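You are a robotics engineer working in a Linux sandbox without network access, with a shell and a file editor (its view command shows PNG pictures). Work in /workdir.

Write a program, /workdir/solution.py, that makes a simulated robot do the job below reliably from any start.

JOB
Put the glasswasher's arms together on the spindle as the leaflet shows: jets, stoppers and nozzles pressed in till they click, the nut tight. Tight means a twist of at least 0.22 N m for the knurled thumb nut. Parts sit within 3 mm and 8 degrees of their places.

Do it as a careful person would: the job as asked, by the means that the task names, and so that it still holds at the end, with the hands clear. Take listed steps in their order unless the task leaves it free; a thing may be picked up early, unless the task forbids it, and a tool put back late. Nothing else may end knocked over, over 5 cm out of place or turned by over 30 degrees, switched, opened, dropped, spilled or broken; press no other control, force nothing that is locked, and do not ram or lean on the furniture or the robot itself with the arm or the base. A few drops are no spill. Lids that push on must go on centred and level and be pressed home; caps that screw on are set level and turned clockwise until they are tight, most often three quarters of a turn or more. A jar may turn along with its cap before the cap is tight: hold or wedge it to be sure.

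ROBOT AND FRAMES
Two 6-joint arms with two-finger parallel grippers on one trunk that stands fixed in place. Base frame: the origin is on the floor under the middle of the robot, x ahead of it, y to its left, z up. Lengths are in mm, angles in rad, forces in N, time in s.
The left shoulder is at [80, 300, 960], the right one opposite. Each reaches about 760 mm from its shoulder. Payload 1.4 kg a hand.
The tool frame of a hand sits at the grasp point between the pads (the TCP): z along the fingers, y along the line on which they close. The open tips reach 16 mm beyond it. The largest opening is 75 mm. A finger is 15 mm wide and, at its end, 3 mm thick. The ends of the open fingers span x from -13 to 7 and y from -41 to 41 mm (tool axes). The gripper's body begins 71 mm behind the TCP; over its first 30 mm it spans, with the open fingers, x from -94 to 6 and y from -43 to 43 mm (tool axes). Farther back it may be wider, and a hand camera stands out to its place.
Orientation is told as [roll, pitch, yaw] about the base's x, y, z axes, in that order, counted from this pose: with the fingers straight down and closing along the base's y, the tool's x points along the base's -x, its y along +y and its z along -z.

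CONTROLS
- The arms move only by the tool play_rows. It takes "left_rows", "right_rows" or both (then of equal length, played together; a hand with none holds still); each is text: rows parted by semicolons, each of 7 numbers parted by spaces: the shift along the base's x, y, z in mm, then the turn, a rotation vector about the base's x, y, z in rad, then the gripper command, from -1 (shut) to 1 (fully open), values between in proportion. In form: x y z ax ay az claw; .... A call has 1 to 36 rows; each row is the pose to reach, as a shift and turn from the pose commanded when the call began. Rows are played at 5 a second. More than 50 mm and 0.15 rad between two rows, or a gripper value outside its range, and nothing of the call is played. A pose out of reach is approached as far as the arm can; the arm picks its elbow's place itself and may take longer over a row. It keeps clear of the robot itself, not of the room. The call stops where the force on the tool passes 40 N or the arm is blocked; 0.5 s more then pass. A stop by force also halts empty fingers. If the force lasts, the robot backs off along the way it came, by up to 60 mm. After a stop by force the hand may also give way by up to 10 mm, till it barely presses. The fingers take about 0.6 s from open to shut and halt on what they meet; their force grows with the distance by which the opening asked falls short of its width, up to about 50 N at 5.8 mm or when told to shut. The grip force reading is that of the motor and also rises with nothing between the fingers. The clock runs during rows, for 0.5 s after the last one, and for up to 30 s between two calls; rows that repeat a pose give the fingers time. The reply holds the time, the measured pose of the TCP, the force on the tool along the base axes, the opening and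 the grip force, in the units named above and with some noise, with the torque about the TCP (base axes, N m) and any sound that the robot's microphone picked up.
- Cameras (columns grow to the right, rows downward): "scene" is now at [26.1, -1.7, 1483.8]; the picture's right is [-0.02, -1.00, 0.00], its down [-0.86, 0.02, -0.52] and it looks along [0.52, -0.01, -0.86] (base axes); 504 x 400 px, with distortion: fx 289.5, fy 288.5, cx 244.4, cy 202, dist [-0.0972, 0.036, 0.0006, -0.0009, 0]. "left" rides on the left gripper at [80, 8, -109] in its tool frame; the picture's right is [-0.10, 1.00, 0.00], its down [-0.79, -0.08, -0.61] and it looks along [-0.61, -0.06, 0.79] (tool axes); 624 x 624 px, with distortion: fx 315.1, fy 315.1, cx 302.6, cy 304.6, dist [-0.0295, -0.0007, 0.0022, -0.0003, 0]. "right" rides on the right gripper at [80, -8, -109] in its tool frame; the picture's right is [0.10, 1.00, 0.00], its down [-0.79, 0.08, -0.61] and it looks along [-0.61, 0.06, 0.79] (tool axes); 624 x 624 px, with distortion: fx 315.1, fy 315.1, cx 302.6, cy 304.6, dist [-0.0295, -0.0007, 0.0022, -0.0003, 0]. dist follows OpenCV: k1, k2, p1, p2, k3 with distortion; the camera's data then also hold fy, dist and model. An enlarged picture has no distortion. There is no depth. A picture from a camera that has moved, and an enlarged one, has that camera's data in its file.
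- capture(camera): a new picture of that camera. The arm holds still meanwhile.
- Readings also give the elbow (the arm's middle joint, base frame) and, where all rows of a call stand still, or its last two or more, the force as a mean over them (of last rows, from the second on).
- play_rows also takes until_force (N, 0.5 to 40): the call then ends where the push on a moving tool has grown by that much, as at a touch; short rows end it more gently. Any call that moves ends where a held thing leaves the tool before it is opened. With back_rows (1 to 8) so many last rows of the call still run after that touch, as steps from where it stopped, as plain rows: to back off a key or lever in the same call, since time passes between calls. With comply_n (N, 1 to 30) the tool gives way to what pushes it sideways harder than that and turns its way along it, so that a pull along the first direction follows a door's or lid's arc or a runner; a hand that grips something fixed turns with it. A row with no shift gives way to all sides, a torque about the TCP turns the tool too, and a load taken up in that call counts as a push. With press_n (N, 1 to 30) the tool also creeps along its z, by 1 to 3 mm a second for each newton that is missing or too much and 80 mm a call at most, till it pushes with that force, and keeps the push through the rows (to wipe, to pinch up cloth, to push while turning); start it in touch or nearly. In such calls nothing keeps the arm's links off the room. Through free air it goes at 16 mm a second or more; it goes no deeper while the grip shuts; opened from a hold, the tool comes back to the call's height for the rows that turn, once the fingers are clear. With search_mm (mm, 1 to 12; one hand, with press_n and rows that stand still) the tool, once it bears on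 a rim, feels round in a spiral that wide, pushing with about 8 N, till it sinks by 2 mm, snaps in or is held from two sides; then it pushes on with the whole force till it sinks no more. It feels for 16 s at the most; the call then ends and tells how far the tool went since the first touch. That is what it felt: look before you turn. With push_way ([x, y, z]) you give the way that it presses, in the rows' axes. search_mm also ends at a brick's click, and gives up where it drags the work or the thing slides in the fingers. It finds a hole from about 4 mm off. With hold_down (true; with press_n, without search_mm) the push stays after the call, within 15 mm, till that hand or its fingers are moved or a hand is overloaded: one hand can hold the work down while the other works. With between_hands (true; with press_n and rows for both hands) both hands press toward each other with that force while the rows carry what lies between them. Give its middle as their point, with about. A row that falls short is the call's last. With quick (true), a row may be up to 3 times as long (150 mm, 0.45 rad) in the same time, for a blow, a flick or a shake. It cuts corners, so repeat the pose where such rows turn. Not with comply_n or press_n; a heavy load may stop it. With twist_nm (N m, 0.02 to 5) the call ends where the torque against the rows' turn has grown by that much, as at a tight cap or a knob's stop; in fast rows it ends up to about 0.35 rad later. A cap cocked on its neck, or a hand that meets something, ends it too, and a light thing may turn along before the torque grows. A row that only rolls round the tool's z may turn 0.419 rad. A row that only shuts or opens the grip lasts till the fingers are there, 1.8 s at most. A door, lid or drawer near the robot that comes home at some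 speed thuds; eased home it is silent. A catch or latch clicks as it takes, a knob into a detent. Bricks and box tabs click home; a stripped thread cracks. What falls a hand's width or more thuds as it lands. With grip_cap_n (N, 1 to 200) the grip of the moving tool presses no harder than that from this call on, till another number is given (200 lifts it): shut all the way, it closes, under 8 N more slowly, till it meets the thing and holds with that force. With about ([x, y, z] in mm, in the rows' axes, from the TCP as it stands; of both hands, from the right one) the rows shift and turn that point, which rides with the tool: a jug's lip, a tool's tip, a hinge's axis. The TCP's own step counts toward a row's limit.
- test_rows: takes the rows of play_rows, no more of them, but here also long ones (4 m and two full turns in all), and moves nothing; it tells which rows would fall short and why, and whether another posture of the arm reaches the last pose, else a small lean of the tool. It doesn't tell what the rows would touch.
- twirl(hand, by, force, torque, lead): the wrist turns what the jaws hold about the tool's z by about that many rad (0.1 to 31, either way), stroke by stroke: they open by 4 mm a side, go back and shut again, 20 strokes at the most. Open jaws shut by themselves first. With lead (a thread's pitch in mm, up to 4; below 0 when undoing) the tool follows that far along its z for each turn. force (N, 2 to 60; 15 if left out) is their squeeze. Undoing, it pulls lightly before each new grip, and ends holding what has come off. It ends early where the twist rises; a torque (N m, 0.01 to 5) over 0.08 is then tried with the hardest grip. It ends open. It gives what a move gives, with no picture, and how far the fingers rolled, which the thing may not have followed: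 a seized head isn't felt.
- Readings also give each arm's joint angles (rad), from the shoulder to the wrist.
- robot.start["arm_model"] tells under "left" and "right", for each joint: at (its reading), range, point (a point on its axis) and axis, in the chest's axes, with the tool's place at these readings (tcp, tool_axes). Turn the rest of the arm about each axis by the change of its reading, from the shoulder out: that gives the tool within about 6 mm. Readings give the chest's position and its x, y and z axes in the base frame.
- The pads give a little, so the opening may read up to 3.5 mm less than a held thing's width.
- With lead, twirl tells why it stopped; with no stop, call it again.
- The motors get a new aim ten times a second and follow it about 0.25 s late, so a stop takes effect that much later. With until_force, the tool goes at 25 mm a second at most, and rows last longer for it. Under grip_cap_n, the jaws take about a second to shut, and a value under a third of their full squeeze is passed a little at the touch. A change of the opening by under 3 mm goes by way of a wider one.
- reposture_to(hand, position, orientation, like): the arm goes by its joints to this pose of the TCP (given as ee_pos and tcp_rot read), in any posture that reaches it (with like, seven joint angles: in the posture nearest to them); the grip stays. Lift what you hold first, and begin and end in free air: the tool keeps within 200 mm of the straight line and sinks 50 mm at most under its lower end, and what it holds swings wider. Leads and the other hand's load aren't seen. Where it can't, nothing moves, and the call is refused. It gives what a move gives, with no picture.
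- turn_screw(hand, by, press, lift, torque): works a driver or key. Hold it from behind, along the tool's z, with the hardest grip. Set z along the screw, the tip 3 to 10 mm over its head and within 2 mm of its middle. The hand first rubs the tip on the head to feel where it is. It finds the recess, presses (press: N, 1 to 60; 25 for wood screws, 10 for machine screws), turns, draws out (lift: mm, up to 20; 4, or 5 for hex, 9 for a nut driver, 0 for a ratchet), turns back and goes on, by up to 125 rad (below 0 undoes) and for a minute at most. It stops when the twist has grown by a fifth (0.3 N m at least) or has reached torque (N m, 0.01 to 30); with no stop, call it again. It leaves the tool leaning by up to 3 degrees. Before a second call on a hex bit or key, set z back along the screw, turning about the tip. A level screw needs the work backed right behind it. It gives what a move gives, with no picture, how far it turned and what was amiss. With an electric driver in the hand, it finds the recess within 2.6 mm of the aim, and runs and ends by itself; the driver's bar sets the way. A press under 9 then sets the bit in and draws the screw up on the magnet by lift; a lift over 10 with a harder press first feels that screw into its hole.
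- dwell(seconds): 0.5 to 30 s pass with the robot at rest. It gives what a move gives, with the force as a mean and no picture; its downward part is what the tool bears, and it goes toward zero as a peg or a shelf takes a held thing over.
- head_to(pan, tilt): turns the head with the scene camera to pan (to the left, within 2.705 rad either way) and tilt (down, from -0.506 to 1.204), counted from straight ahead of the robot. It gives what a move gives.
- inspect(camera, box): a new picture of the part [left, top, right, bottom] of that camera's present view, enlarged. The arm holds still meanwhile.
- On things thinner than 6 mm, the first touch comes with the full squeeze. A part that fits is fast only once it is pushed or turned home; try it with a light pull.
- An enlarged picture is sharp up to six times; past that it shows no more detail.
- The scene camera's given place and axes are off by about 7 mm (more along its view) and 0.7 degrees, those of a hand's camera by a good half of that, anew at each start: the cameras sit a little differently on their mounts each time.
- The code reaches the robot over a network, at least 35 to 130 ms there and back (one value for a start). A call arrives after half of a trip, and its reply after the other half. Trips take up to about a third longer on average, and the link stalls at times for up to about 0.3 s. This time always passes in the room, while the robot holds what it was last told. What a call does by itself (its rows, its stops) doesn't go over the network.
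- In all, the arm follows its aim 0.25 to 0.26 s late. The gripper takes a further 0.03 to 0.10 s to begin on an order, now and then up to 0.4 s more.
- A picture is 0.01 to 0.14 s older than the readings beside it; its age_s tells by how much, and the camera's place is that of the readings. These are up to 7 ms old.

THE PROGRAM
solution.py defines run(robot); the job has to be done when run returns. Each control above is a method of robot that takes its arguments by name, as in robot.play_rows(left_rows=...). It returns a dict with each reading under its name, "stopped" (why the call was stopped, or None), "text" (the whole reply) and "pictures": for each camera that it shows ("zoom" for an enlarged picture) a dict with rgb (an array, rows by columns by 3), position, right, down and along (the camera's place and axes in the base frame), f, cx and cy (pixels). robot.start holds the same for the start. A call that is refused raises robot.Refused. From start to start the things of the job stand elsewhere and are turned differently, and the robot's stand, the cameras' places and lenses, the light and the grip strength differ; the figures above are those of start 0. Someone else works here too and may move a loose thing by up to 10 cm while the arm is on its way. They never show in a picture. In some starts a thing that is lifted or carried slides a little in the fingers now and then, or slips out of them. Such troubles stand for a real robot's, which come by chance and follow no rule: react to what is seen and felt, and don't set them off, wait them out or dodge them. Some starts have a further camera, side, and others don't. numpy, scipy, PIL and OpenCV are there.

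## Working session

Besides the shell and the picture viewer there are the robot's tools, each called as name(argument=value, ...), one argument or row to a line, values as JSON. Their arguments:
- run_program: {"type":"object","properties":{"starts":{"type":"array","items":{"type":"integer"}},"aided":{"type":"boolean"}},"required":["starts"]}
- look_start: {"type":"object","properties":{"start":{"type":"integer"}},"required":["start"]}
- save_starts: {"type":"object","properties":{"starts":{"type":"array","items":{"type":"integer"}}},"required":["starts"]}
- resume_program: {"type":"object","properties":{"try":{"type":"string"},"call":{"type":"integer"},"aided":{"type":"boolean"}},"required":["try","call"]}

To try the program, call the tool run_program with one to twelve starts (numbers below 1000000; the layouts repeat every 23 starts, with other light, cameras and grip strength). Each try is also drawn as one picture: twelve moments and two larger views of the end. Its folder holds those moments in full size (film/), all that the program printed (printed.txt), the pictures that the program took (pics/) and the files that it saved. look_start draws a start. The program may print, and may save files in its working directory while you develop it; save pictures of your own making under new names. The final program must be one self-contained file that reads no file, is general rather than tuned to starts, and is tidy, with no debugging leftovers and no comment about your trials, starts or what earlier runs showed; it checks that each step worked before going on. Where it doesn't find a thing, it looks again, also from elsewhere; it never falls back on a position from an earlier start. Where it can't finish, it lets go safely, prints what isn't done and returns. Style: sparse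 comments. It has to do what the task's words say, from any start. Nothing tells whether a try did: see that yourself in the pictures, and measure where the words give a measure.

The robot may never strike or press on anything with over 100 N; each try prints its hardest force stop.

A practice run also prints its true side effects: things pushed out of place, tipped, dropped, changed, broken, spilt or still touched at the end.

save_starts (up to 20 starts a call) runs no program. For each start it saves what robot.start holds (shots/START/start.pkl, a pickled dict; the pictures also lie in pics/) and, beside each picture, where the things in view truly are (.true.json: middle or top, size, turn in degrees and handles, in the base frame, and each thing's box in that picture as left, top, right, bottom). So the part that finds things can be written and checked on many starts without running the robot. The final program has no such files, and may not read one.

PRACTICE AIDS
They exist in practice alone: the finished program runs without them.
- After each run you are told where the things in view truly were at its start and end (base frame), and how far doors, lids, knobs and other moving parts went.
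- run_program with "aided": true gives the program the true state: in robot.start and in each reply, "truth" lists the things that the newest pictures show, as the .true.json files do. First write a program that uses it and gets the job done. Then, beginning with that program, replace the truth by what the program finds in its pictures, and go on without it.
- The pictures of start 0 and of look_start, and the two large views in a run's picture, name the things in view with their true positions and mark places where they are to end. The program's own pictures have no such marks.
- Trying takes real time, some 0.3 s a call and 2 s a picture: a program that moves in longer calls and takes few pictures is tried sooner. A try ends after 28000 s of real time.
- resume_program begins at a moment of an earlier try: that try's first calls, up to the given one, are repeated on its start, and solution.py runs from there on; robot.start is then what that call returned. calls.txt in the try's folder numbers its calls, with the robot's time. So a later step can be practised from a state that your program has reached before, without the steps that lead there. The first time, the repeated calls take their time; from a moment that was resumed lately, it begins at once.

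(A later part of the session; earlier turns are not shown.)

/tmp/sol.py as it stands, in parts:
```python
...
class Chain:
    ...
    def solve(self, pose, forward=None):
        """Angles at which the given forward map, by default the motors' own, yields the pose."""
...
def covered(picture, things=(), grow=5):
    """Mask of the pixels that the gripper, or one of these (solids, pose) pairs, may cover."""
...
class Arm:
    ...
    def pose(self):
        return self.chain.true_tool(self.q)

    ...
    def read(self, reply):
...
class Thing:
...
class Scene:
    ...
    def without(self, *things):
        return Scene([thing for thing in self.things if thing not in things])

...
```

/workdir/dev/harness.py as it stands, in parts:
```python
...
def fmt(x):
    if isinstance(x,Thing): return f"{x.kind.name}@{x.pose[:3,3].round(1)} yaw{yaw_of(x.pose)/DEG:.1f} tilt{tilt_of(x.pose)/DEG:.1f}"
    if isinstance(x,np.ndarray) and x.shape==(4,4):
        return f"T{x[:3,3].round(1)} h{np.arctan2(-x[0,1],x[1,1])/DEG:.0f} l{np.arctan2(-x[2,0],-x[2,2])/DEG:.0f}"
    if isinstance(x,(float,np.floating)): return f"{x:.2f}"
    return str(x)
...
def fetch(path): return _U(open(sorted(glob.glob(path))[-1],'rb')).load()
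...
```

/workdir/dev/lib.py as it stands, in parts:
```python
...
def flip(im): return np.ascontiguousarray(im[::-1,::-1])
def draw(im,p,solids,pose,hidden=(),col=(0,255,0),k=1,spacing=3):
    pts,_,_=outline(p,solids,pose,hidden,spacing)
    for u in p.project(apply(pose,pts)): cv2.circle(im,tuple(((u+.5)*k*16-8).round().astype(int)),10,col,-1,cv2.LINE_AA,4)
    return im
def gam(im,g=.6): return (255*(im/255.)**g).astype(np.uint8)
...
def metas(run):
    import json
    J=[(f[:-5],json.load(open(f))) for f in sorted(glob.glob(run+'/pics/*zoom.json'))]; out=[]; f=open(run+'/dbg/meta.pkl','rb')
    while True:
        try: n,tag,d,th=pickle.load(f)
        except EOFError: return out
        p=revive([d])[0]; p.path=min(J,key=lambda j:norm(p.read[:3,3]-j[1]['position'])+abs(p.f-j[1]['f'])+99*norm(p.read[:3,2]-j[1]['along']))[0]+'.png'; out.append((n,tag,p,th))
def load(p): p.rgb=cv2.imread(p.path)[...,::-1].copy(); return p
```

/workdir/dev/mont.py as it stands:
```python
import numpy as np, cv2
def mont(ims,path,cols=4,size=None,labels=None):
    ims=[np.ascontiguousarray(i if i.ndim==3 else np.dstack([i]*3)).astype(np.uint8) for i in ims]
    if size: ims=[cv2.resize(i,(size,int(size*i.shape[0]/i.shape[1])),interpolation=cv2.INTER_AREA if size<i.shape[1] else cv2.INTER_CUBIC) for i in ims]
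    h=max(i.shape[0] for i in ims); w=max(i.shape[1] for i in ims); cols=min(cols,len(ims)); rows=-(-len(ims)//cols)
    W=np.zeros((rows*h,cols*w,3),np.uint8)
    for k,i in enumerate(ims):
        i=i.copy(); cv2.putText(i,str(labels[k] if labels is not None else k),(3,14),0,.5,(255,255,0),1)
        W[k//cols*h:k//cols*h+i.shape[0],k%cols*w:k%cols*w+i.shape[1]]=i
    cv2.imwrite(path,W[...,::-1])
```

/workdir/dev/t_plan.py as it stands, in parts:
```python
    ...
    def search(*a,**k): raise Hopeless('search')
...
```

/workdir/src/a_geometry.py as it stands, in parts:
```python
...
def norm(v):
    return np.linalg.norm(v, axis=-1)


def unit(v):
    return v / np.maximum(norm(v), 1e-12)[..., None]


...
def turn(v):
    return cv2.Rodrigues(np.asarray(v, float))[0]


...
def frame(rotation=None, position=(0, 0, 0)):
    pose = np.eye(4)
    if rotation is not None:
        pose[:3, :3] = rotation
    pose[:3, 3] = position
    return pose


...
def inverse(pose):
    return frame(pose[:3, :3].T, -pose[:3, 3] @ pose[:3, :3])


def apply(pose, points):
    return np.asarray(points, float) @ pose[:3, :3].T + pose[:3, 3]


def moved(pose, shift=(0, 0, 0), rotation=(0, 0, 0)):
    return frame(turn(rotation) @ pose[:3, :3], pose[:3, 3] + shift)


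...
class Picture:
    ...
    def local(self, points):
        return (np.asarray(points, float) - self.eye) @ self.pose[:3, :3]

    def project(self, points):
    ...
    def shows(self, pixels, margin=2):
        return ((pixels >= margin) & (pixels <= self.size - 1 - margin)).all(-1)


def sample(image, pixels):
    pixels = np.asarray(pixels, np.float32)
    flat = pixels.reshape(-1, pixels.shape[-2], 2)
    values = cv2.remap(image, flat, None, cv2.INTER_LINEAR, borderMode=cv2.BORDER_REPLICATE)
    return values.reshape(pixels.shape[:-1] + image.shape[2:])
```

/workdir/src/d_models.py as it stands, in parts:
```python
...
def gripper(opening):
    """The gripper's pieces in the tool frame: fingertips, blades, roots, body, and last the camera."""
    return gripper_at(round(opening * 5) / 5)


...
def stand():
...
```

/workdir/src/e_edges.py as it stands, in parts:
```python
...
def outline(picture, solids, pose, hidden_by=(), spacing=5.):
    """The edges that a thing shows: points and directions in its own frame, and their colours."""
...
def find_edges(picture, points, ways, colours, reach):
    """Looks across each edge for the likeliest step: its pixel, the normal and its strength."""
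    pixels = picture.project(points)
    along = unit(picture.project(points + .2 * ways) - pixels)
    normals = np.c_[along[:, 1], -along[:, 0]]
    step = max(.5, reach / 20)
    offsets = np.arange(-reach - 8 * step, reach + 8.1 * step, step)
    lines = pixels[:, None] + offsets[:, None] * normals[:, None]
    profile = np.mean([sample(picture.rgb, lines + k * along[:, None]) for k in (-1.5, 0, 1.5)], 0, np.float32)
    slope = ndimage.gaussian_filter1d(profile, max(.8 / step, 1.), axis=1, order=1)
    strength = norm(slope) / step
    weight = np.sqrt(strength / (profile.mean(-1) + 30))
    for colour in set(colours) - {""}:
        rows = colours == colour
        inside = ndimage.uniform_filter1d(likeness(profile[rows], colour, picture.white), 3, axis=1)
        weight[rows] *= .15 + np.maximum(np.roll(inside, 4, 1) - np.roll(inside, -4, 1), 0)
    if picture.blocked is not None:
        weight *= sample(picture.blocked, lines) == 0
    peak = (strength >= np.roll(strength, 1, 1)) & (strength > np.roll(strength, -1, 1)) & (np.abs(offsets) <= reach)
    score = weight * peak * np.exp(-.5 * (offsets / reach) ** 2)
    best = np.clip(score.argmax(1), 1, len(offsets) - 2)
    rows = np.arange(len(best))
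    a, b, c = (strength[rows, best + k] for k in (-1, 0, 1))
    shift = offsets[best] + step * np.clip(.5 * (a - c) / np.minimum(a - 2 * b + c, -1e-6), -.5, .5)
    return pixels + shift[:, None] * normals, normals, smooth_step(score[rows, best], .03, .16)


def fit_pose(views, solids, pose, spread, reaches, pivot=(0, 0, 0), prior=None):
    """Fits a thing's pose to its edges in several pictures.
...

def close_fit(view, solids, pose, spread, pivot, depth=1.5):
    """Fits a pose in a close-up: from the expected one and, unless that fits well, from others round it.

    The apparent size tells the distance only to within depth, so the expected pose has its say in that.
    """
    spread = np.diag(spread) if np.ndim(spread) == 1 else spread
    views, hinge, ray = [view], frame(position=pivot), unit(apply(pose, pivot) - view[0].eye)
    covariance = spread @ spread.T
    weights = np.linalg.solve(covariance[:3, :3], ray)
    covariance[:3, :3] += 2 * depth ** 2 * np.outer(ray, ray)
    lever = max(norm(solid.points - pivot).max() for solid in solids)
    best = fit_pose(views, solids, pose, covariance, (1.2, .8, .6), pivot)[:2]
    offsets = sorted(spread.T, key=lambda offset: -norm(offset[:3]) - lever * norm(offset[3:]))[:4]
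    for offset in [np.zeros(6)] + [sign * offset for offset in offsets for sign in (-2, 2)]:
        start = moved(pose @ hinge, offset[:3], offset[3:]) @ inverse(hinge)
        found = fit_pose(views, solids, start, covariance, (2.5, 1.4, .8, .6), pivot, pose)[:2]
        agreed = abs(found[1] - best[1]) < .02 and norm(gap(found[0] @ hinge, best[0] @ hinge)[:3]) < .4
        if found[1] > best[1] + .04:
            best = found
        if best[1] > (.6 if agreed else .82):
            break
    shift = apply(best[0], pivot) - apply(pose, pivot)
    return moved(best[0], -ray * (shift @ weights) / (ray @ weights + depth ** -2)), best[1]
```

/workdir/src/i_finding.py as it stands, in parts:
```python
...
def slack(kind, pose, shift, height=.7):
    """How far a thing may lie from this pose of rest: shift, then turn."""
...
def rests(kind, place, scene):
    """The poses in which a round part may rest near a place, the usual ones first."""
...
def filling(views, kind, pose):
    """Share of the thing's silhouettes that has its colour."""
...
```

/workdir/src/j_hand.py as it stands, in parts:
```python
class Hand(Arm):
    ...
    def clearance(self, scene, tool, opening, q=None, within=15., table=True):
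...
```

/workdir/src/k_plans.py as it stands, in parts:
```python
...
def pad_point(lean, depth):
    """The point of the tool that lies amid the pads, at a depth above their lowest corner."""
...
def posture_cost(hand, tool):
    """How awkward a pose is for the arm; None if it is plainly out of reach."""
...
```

```bash
cd /workdir; cp -r src /tmp/src_035; python - <<'E'
p='src/e_edges.py'; s=open(p).read()
i=s.index('def close_fit(')
s=s[:i]+'''def likely_poses(view, solids, pose, spread, pivot, count=4):
    """Among many poses round this one, the distinct few whose edges best meet those of the picture."""
    picture, centre = view[0], apply(pose, pivot)
    points, ways, _ = outline(picture, solids, pose, view[1], 9.)
    if len(points) < 10:
        return []
    points, scale = apply(pose, points), picture.f / picture.local(centre)[2]
    along = unit(picture.project(points + .2 * ways @ pose[:3, :3].T) - picture.project(points))
    blurred = cv2.GaussianBlur(np.log(picture.rgb + np.float32(30)), (0, 0), max(.5 * scale, 2))
    slopes = [cv2.Sobel(blurred, -1, *order, scale=max(scale, 4) / 8) for order in ((1, 0), (0, 1))]
    sizes = np.random.default_rng(0).normal(size=(2500, 6))
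    offsets = sizes @ spread.T
    turns = Rotation.from_rotvec(offsets[:, 3:]).as_matrix()
    pixels = picture.project((points - centre) @ turns.swapaxes(1, 2) + centre + offsets[:, None, :3])
    right, down = (sample(slope, pixels) for slope in slopes)
    x, y = along.T[..., None]
    steps = np.maximum(norm(right * y - down * x) - 2 * norm(right * x + down * y), 0) * picture.shows(pixels)
    scores = (steps / (steps + .15)).mean(1) * (1 - .01 * (sizes ** 2).sum(1))
    poses = []
    for _ in range(count):
        best = scores.argmax()
        poses.append(moved(pose @ frame(position=pivot), *np.split(offsets[best], 2)) @ frame(position=-vec(*pivot)))
        scores[norm(pixels - pixels[best]).mean(1) < 1.5 * scale] = -1
    return poses


def close_fit(view, solids, pose, spread, pivot, depth=1.5):
    """Fits a pose in a close-up: from the expected one and, unless that fits well, from others round it.

    The apparent size tells the distance only to within depth, so the expected pose has its say in that.
    """
    spread = np.diag(spread) if np.ndim(spread) == 1 else spread
    ray, covariance = unit(apply(pose, pivot) - view[0].eye), spread @ spread.T
    weights = np.linalg.solve(covariance[:3, :3], ray)
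    covariance[:3, :3] += 2 * depth ** 2 * np.outer(ray, ray)
    best, share, _ = fit_pose([view], solids, pose, covariance, (1.2, .8, .6), pivot)
    for start in likely_poses(view, solids, pose, 1.3 * spread, pivot) if share < .82 else ():
        found = fit_pose([view], solids, start, covariance, (2.2, 1.3, .8, .6), pivot, pose)
        if found[1] > share + .03:
            best, share, _ = found
        if share > .7:
            break
    shift = apply(best, pivot) - apply(pose, pivot)
    return moved(best, -ray * (shift @ weights) / (ray @ weights + depth ** -2)), share
'''
s=s.replace("""        weight[rows] *= .15 + np.maximum(np.roll(inside, 4, 1) - np.roll(inside, -4, 1), 0)
""","""        contrast = [np.roll(inside, within, 1) - np.roll(inside, -4, 1) for within in (4, 4 + sheen)]
        weight[rows] *= .15 + np.maximum(np.maximum(contrast[0], .8 * contrast[1]), 0)
""")
s=s.replace("""    offsets = np.arange(-reach - 8 * step, reach + 8.1 * step, step)
""","""    sheen = int(.7 * picture.f / picture.local(points)[:, 2].mean() / step)  # a glossy thing pales toward its outline
    offsets = np.arange(-reach - (8 + sheen) * step, reach + 8.1 * step, step)
""")
open(p,'w').write(s)
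E
cat > dev/t_fit.py <<'E'
exec(open('/workdir/dev/lib.py').read())
KIND={k.name:k for k in PARTS+FIXTURES}
M={s:metas(f'runs/035_start{s}') for s in (1,3,6,7)}
ims=[]
for s,n,tag in [(6,135,'measure'),(6,107,'measure'),(6,307,'measure'),(7,350,'measure'),(3,131,'measure'),(3,105,'hold'),(3,125,'hold'),(1,129,'hold'),(1,132,'hold'),(1,149,'hold'),(1,97,'measure'),(7,206,'measure')]:
    _,_,p,th=[m for m in M[s] if m[0]==n and m[1]==tag][-1]; load(p); kind=KIND[th[0][0]]; pose=th[0][1]
    p.blocked=covered(p,[],int(p.f/220)); view=(p,[(gripper(p.opening)[:-2],p.tool)]); t=time.time()
    if tag=='measure':
        a,sa=close_fit(view,kind.solids,pose,slack(kind,pose,1.2),kind.centre)
        sp=slack(kind,pose,6); sp[5]*=2
        b,sb=close_fit(view,kind.solids,pose,sp,kind.centre)
    else:
        tool=p.tool; pinch=apply(inverse(pose),apply(tool,[0,0,10])); across=unit(np.cross(tool[:3,1],UP))
        axes=np.kron(np.eye(2),np.c_[across,tool[:3,1],np.cross(across,tool[:3,1])])
        a,sa=close_fit(view,kind.solids,pose,axes*vec(.8,.4,1.6,.02,.08,.02),pinch,2.)
        b,sb=close_fit(view,kind.solids,pose,axes*vec(2,.4,3,.03,.12,.08),pinch,2.)
    print(s,n,tag,kind.name,'%.2f'%sa,gap(a,pose)[:3],gap(a,pose)[3:]/DEG,'%.2f'%sb,gap(b,pose)[:3],gap(b,pose)[3:]/DEG,'%.1fs'%(time.time()-t))
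    im=gam(p.rgb,.7).copy(); draw(im,p,kind.solids,b,view[1],spacing=7); ims.append(flip(im))
mont(ims,'/tmp/m.png',cols=4,size=350,labels=['']*len(ims))
E
python dev/t_fit.py | sed 's/  */ /g'
```

```text
6 135 measure nozzle 0.82 [ 0.27 0.56 -0.34] [-0. -0.05 -0. ] 0.81 [ 0.52 1.12 -0.58] [-0.01 -0.04 -0. ] 0.6s
6 107 measure nozzle 0.78 [ 0.07 -0.07 -0.16] [ 0.05 -0.04 0. ] 0.78 [ 0.08 -0.08 -0.18] [ 0.05 -0.05 0. ] 0.5s
6 307 measure blue jet 0.96 [2.05 3.37 0.71] [ 0.03 -0.06 0. ] 0.97 [ 2.28 3.88 -0.12] [-0.01 -0.06 0. ] 0.5s
7 350 measure blue jet 0.05 [-0.08 0.02 0.04] [ 0. 0.28 -0.2 ] 0.85 [-0.44 10.63 0.04] [ 0.05 -0.26 0.21] 0.7s
3 131 measure wash arm 0.66 [ 1.49 -0.19 -0.02] [-0.03 0.06 7.83] 0.68 [ 2.32 0.14 -0.42] [0.01 0.08 7.88] 3.6s
3 105 hold wash arm 0.40 [ 0.06 -0.04 0.06] [ 0.1 -0.03 0.04] 0.40 [ 0.15 -0.03 0.06] [ 0.03 -0.05 0.05] 2.7s
3 125 hold wash arm 0.40 [-0.24 -0.32 0.12] [-0.88 0.93 -0.04] 0.59 [ 0.64 -0.43 -0.16] [-1.8 0.67 7.75] 2.5s
1 129 hold wash arm 0.45 [-0.12 0.04 -0.01] [ 0.02 -0.16 -0.07] 0.46 [-0.16 0.13 0.03] [ 0.01 -0.19 -0.1 ] 2.6s
1 132 hold wash arm 0.47 [ 0.84 1.48 -7.02] [7. 0.86 1.55] 0.43 [-0. -0.13 -0.03] [-0. -0.03 -0. ] 2.9s
1 149 hold wash arm 0.70 [-0.21 0.03 -1.85] [-0.15 0.98 0.03] 0.65 [-0.12 0.21 -1.92] [ 1.18 0.64 -0.01] 3.1s
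1 97 measure wash arm 0.26 [-0. -0.07 -0.06] [ 0.01 0.02 -0.04] 0.26 [ 0. -0.07 -0.07] [ 0.01 0.02 -0.04] 3.8s
7 206 measure blue jet 0.00 [0. 0. 0.] [0. 0. 0.] 0.06 [-7.56 11.29 0.01] [ 0. 0. -0.] 0.8s
```

```bash
cd /workdir; python - <<'E'
p='src/e_edges.py'; s=open(p).read()
i=s.index('def likely_poses('); j=s.index('def close_fit(')
s=s[:i]+'''def likely_poses(view, solids, pose, spread, pivot, count=4):
    """The distinct few poses round this one whose edges best meet the picture's, sought from coarse to fine."""
    picture, centre, hinge = view[0], apply(pose, pivot), frame(position=pivot)
    points, ways, _ = outline(picture, solids, pose, view[1], 11.)
    if len(points) < 10:
        return []
    points, scale = apply(pose, points), picture.f / picture.local(centre)[2]
    x, y = unit(picture.project(points + .2 * ways @ pose[:3, :3].T) - picture.project(points)).T[..., None]
    image, random, seeds = np.log(picture.rgb + np.float32(30)), np.random.default_rng(0), np.zeros((1, 6))
    for blur, scatter, kept in ((1.2, 1., 16), (.7, .25, 12), (.4, .1, count)):
        blur = max(blur * scale, 2)
        slopes = [cv2.Sobel(cv2.GaussianBlur(image, (0, 0), blur), -1, *order, scale=blur / 4) for order in ((1, 0), (0, 1))]
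        sizes = np.resize(seeds, (1200, 6)) + scatter * random.normal(size=(1200, 6))
        offsets = sizes @ spread.T
        turns = Rotation.from_rotvec(offsets[:, 3:]).as_matrix()
        pixels = picture.project((points - centre) @ turns.swapaxes(1, 2) + centre + offsets[:, None, :3])
        right, down = (sample(slope, pixels) for slope in slopes)
        steps = np.maximum(norm(right * y - down * x) - 2 * norm(right * x + down * y), 0) * picture.shows(pixels)
        scores = (steps / (steps + .1)).mean(1) * (1 - .01 * (sizes ** 2).sum(1))
        seeds = np.zeros((kept, 6))
        for seed in seeds:
            seed[:] = sizes[scores.argmax()]
            scores[norm(pixels - pixels[scores.argmax()]).mean(1) < max(2 * blur, 1.5 * scale)] = -1
    return [moved(pose @ hinge, *np.split(spread @ seed, 2)) @ inverse(hinge) for seed in seeds]


'''+s[j:]
open(p,'w').write(s)
E
python dev/t_fit.py | sed 's/  */ /g'
```

```text
6 135 measure nozzle 0.82 [ 0.27 0.56 -0.34] [-0. -0.05 -0. ] 0.81 [ 0.52 1.12 -0.58] [-0.01 -0.04 -0. ] 1.3s
6 107 measure nozzle 0.78 [ 0.07 -0.07 -0.16] [ 0.05 -0.04 0. ] 0.78 [ 0.08 -0.08 -0.18] [ 0.05 -0.05 0. ] 1.3s
6 307 measure blue jet 0.96 [2.05 3.37 0.71] [ 0.03 -0.06 0. ] 0.97 [ 2.28 3.88 -0.12] [-0.01 -0.06 0. ] 1.2s
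7 350 measure blue jet 0.05 [-0.08 0.02 0.04] [ 0. 0.28 -0.2 ] 0.91 [-0.48 10.89 -0.45] [ 0.22 -3.46 -1.65] 1.4s
3 131 measure wash arm 0.68 [ 1.5 -0.17 -0.01] [0.02 0.08 7.87] 0.68 [ 2.32 0.14 -0.42] [0.01 0.08 7.88] 4.2s
3 105 hold wash arm 0.40 [ 0.06 -0.04 0.06] [ 0.1 -0.03 0.04] 0.56 [ 0.62 -0.22 0.12] [-1.63 0.31 7.6 ] 3.3s
3 125 hold wash arm 0.39 [ 0.16 -0.15 0.09] [-0.82 0.96 0.67] 0.64 [ 0.47 -0.32 -0.1 ] [-0.94 0.55 7.7 ] 3.6s
1 129 hold wash arm 0.58 [ 0.18 0.94 -7.45] [3.7 0.69 0.25] 0.58 [ 0.28 0.99 -7.54] [3.76 0.59 0.29] 3.9s
1 132 hold wash arm 0.56 [ 0.15 0.87 -7.09] [3.54 0.41 0.15] 0.59 [ 0.25 0.12 -7.22] [3.41 1.07 0.46] 4.2s
1 149 hold wash arm 0.65 [-0.19 0.1 -1.82] [ 0.49 0.81 -0.01] 0.64 [ 0.21 -0.05 -1.95] [ 0.57 0.86 -0.03] 3.7s
1 97 measure wash arm 0.26 [-0. -0.07 -0.06] [ 0.01 0.02 -0.04] 0.30 [20.46 1.95 0.27] [ 0.04 0.07 -8.61] 4.8s
7 206 measure blue jet 0.00 [0. 0. 0.] [0. 0. 0.] 0.06 [-8.53 10.76 -0.01] [ 0. 0. -0.] 1.4s
```

View /tmp/m.png

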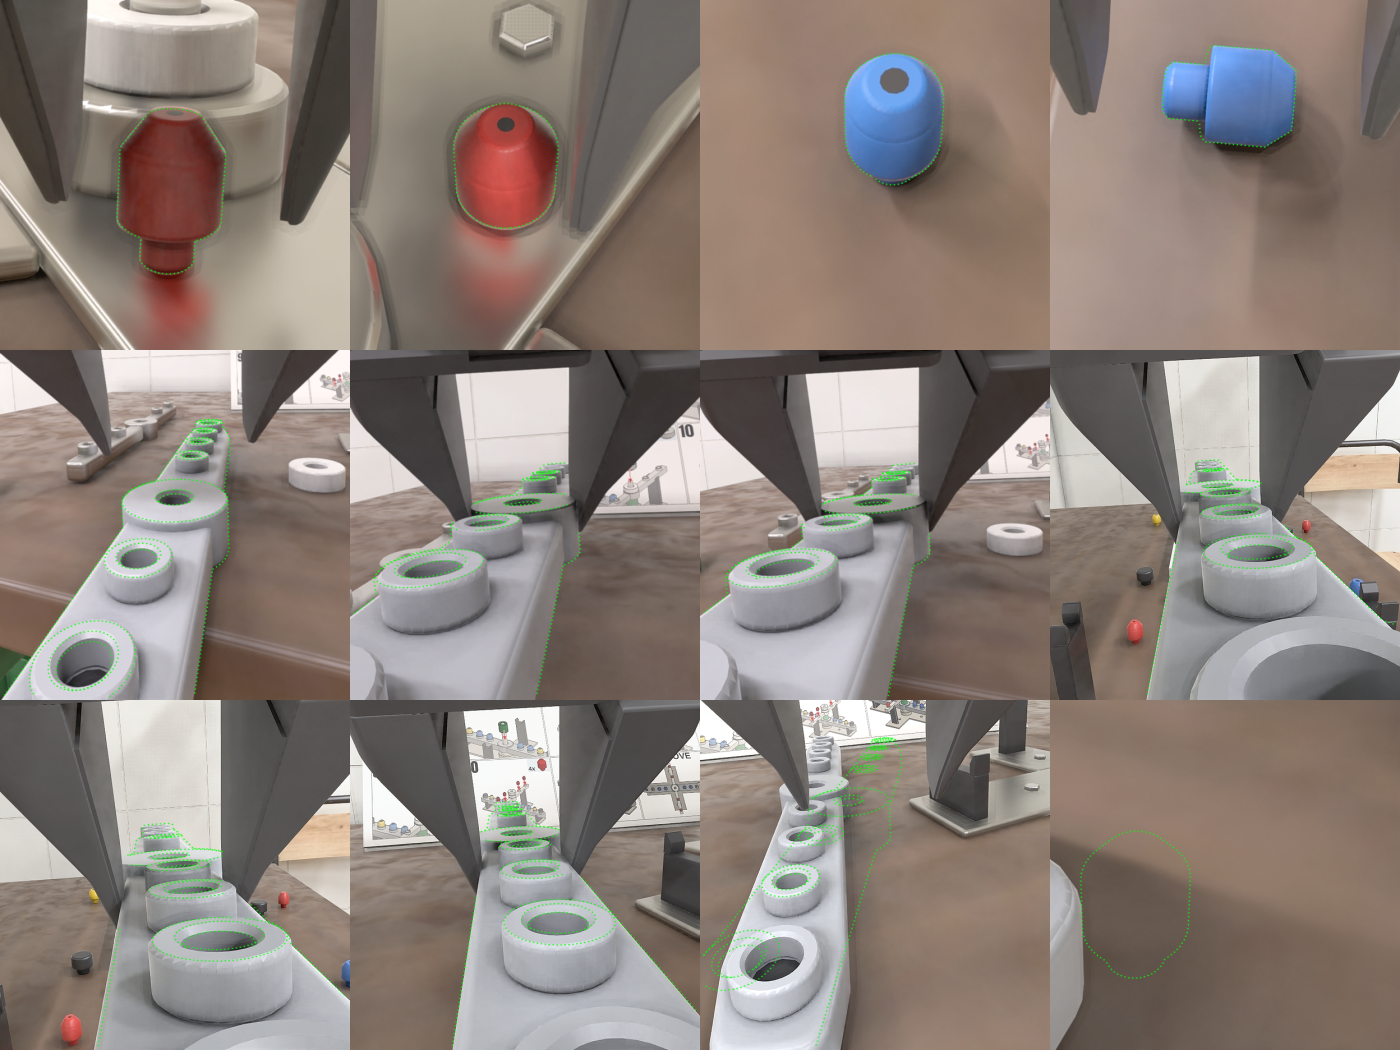

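```bash
cd /workdir; cat > dev/t_rev.py <<'E'
exec(open('/workdir/dev/lib.py').read())
job,P=fetch('runs/035_start6/keep/0327_review.pkl')
th=min(job.scene.of(BLUE),key=lambda t:norm(t.middle[:2]-[348,182])); sc=job.scene.without(th); kind=BLUE
middle=th.middle
views=sc.views(P,np.r_[middle[:2],750],kind.radius+3); print(len(views),[round(norm(v[0].eye-middle)) for v in views])
ims=[]
for start in rests(kind,middle,sc)[:3]:
    spread=slack(kind,start,4,1.5); pose,share,_=fit_pose(views,kind.solids,start,spread,(5,3,1.5),kind.centre); print(fmt(Thing(kind,pose)),share,filling(views,kind,pose))
    if not ims:
      for p,h in views:
        im=cv2.resize(gam(p.rgb),None,fx=5,fy=5,interpolation=cv2.INTER_CUBIC); draw(im,p,kind.solids,pose,h,k=5,spacing=1.5); u=(p.project(middle)*5).astype(int).clip(120,3000); ims.append(flip(im[u[1]-120:u[1]+120,u[0]-120:u[0]+120]))
mont(ims,'/tmp/m.png',cols=6,size=240,labels=['']*len(ims))
E
python dev/t_rev.py
```

```text
6 [179, 351, 351, 405, 420, 483]
blue jet@[351.  184.6 741.3] yaw0.0 tilt0.0 0.39950322361217677 0.8664904651544089
blue jet@[348.4 181.7 762.2] yaw0.0 tilt180.0 0.45268262392792463 0.9588570894126449
blue jet@[336.7 184.5 749.3] yaw77.4 tilt90.0 0.23384292497946288 0.9799943883277217
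```

View /tmp/m.png

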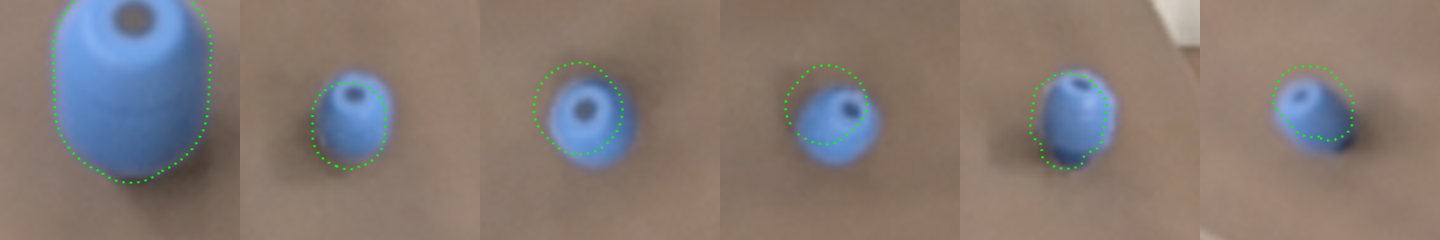

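```bash
cd /workdir; cat > dev/t_nook.py <<'E'
exec(open('/workdir/dev/lib.py').read())
from scipy.optimize import minimize
job=fetch('runs/035_start2/keep/0112_step.pkl')
th=min(job.scene.of(BLUE),key=lambda t:norm(t.middle[:2]-[474,-50])); sc=job.scene.without(th); print(fmt(th),fmt(job.stand),apply(inverse(job.stand.pose),th.pose[:3,3]))
def tool_of(x):
    h,l,r,a,z=x
    axes=turn(h*UP)@turn([r,0,0])@turn([0,-l,0])@TOOL_DOWN
    pinch=pad_point(l,5.6)
    return frame(axes,th.pose[:3,3]+(13.7+z)*UP+a*turn(h*UP)[:,0]-axes@pinch)
rng=np.random.default_rng(0); res=[]; t=time.time()
for k in range(4000):
    x=vec(rng.uniform(-np.pi,np.pi),rng.uniform(-.5,.9),rng.uniform(-.5,.5),rng.uniform(-3,3),rng.uniform(0,2)); tool=tool_of(x)
    hs=[h for h in job.hands if posture_cost(h,tool) is not None]
    if hs: res.append((hs[0].clearance(sc,tool,22.),x,hs[0].side))
print(len(res),time.time()-t)
for r,x,s in sorted(res,key=lambda r:-r[0])[:14]: print('%.1f'%r,x[:3]/DEG,x[3:],s)
E
python dev/t_nook.py
```

```text
blue jet@[474.1 -50.  745.2] yaw0.0 tilt0.0 stand@[545.5 -55.8 740. ] yaw-0.3 tilt0.0 [-71.48   5.43   5.22]
2518 18.928361177444458
0.6 [ 26.42 -10.38 -22.86] [2.93 0.16] left
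-0.1 [ 23.44 -18.17 -25.64] [2.04 0.26] left
-0.1 [ 25.37  -7.73 -14.51] [0.93 1.67] left
-0.3 [ 24.08  -2.96 -24.95] [1.94 1.96] left
-1.0 [ 21.18 -14.17 -28.63] [-0.04  0.73] left
-1.3 [ 29.37 -12.94 -14.11] [0.57 0.59] left
-1.4 [32.97 -1.46 -6.28] [1.   0.99] right
-1.8 [ 38.9  -10.15 -12.54] [2.64 1.21] left
-1.9 [ 46.32  -5.09 -24.66] [2.77 0.08] right
-2.0 [29.99 -0.66 -7.32] [2.33 0.73] right
-2.2 [ 19.96  -1.58 -18.38] [-0.17  0.39] left
-2.8 [-36.86 -17.55  14.3 ] [2.7 0.1] right
-2.8 [-134.58   39.69   18.12] [-2.19  1.73] left
-2.8 [-82.87 -28.3  -21.65] [1.73 0.88] right
```

```bash
cd /workdir; python - <<'E'
import re,glob,numpy as np
for f in sorted(glob.glob('runs/035_start*/log.txt')):
    out=[]
    for l in open(f,errors='ignore'):
        n=int(l[1:].split()[0]) if l[0]=='[' else 0
        if m:=re.search(r'grip (\w)\w+ (\w).* T\[(.*)\] h(\S+) l(\S+)',l):
            p=np.array(m[3].split(),float); side=m[1]; r=np.hypot(p[0]-60,p[1]-(300 if side=='l' else -300)); L=float(m[5])
            slackr=np.interp(L,[-22,0,20,30,38,45,51],[400,490,575,618,650,676,696])-r
        if 'stage 0 [' in l: n0=n
        if 'stopped in' in l: out.append('STOP')
        if m:=re.search(r'at grasp \[(.*?)\]',l): out.append(f"{side}{slackr:.0f}:{n-n0}/{np.linalg.norm(np.array(m[1].split(),float)):.1f}")
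    print(f[-9],' '.join(out))
E
```

```text
1 l111:0/1.0 r85:0/0.5 l157:1/0.3 l152:0/1.1 r235:0/0.6 STOP r47:1/1.0 l132:4/2.8 r37:0/0.6 r255:1/1.2 STOP STOP l45:4/5.1 l45:4/2.6 r31:4/3.3 r98:0/0.9 r223:2/0.4 r37:3/0.9 l45:4/3.0 l182:4/2.2 l142:4/3.6 l172:3/1.0 l43:1/0.9 STOP
2 r126:0/0.9 l19:0/1.1 r-21:0/0.5 l200:0/0.6 r274:0/1.0 l70:2/1.3 r173:0/0.8 r177:0/0.8 l265:0/0.3
3 l104:0/0.7 r22:0/0.8 l193:0/1.3 l342:3/0.5 l342:3/0.1 l341:3/0.1
5 r42:0/0.7 r284:4/1.3 STOP r31:1/0.9 r149:0/0.6 r84:0/0.9 r15:4/1.1 r15:4/3.3 r323:0/1.2 r107:0/1.2 r109:0/0.6 r109:2/0.2 r272:0/1.0 r109:0/0.2 r39:1/0.9 r53:0/0.8 r175:0/0.4 l107:0/1.2 r42:4/7.6
6 l263:0/0.4 r-24:1/0.9 r-18:4/5.7 r148:1/0.4 r-67:0/0.2 l137:1/1.3 STOP l120:1/0.8 r225:4/2.6 r115:0/0.6 r215:0/0.6 r176:0/0.6 r61:3/1.0 r169:2/0.5 l278:0/0.5 r139:0/0.9 l43:3/0.8 l127:0/1.2 l91:0/0.5 STOP
7 r125:0/1.1 r-16:1/1.2 l181:0/0.6 r264:3/0.6 r33:1/0.7 STOP l79:4/1.8 r169:0/1.2 r251:1/0.7 r51:1/0.3 r115:0/1.3 r47:1/0.7 r56:2/0.4 r55:1/1.0 r54:1/1.1
```

```bash
cd /workdir; wc -l src/*.py; cat build.sh; cat solution.py | head -20; ls; ls dev runs | head -100
```

```text
   176 src/a_geometry.py
   136 src/b_kinematics.py
    76 src/c_shapes.py
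   108 src/d_models.py
   211 src/e_edges.py
   170 src/f_calibration.py
   201 src/g_arm.py
    84 src/h_scene.py
   200 src/i_finding.py
   138 src/j_hand.py
   342 src/k_plans.py
   132 src/l_watch.py
   217 src/m_handling.py
   390 src/n_job.py
  2581 total
#!/bin/bash
# builds the final single file; output path as $1
cat /workdir/src/*.py | grep -v '#dev$' > ${1:-/workdir/solution.py}
exec(open('/workdir/dev/lib.py').read())
def run(robot):
    dev_run(robot,minutes=55,troubles=6)
build.sh
dev
pics
runs
shots
solution.py
src
start0
dev:
__pycache__
ard.py
base.py
c0.pkl
dbg.py
fit.py
harness.py
kin.py
lib.py
measure.py
mont.py
multi.py
pick.py
seg.sh
sfm.py
sum.sh
t_cal.py
t_cal2.py
t_find.py
t_fit.py
t_lags.py
t_nook.py
t_plan.py
t_rev.py
t_swing.py

runs:
002_start1
003_start0
004_start0
005_start0
006_start0
007_start0
008_start0
008_start3
009_start0
010_start13
010_start15
010_start18
010_start5
010_start9
011_start15
012_start15
013_start15
014_start15
015_start15
016_start15
017_start0
018_start0
018_start11
018_start17
019_start0
020_start0
020_start1
020_start2
020_start3
020_start4
020_start5
021_start0
022_start0
023_start0
024_start0
025_start0
026_start0
027_start0
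028_start0
029_start0
030_start0
031_start0
032_start0
033_start0
033_start3
033_start4
033_start5
033_start6
033_start7
034_start0
035_start1
035_start2
035_start3
035_start5
035_start6
035_start7
```

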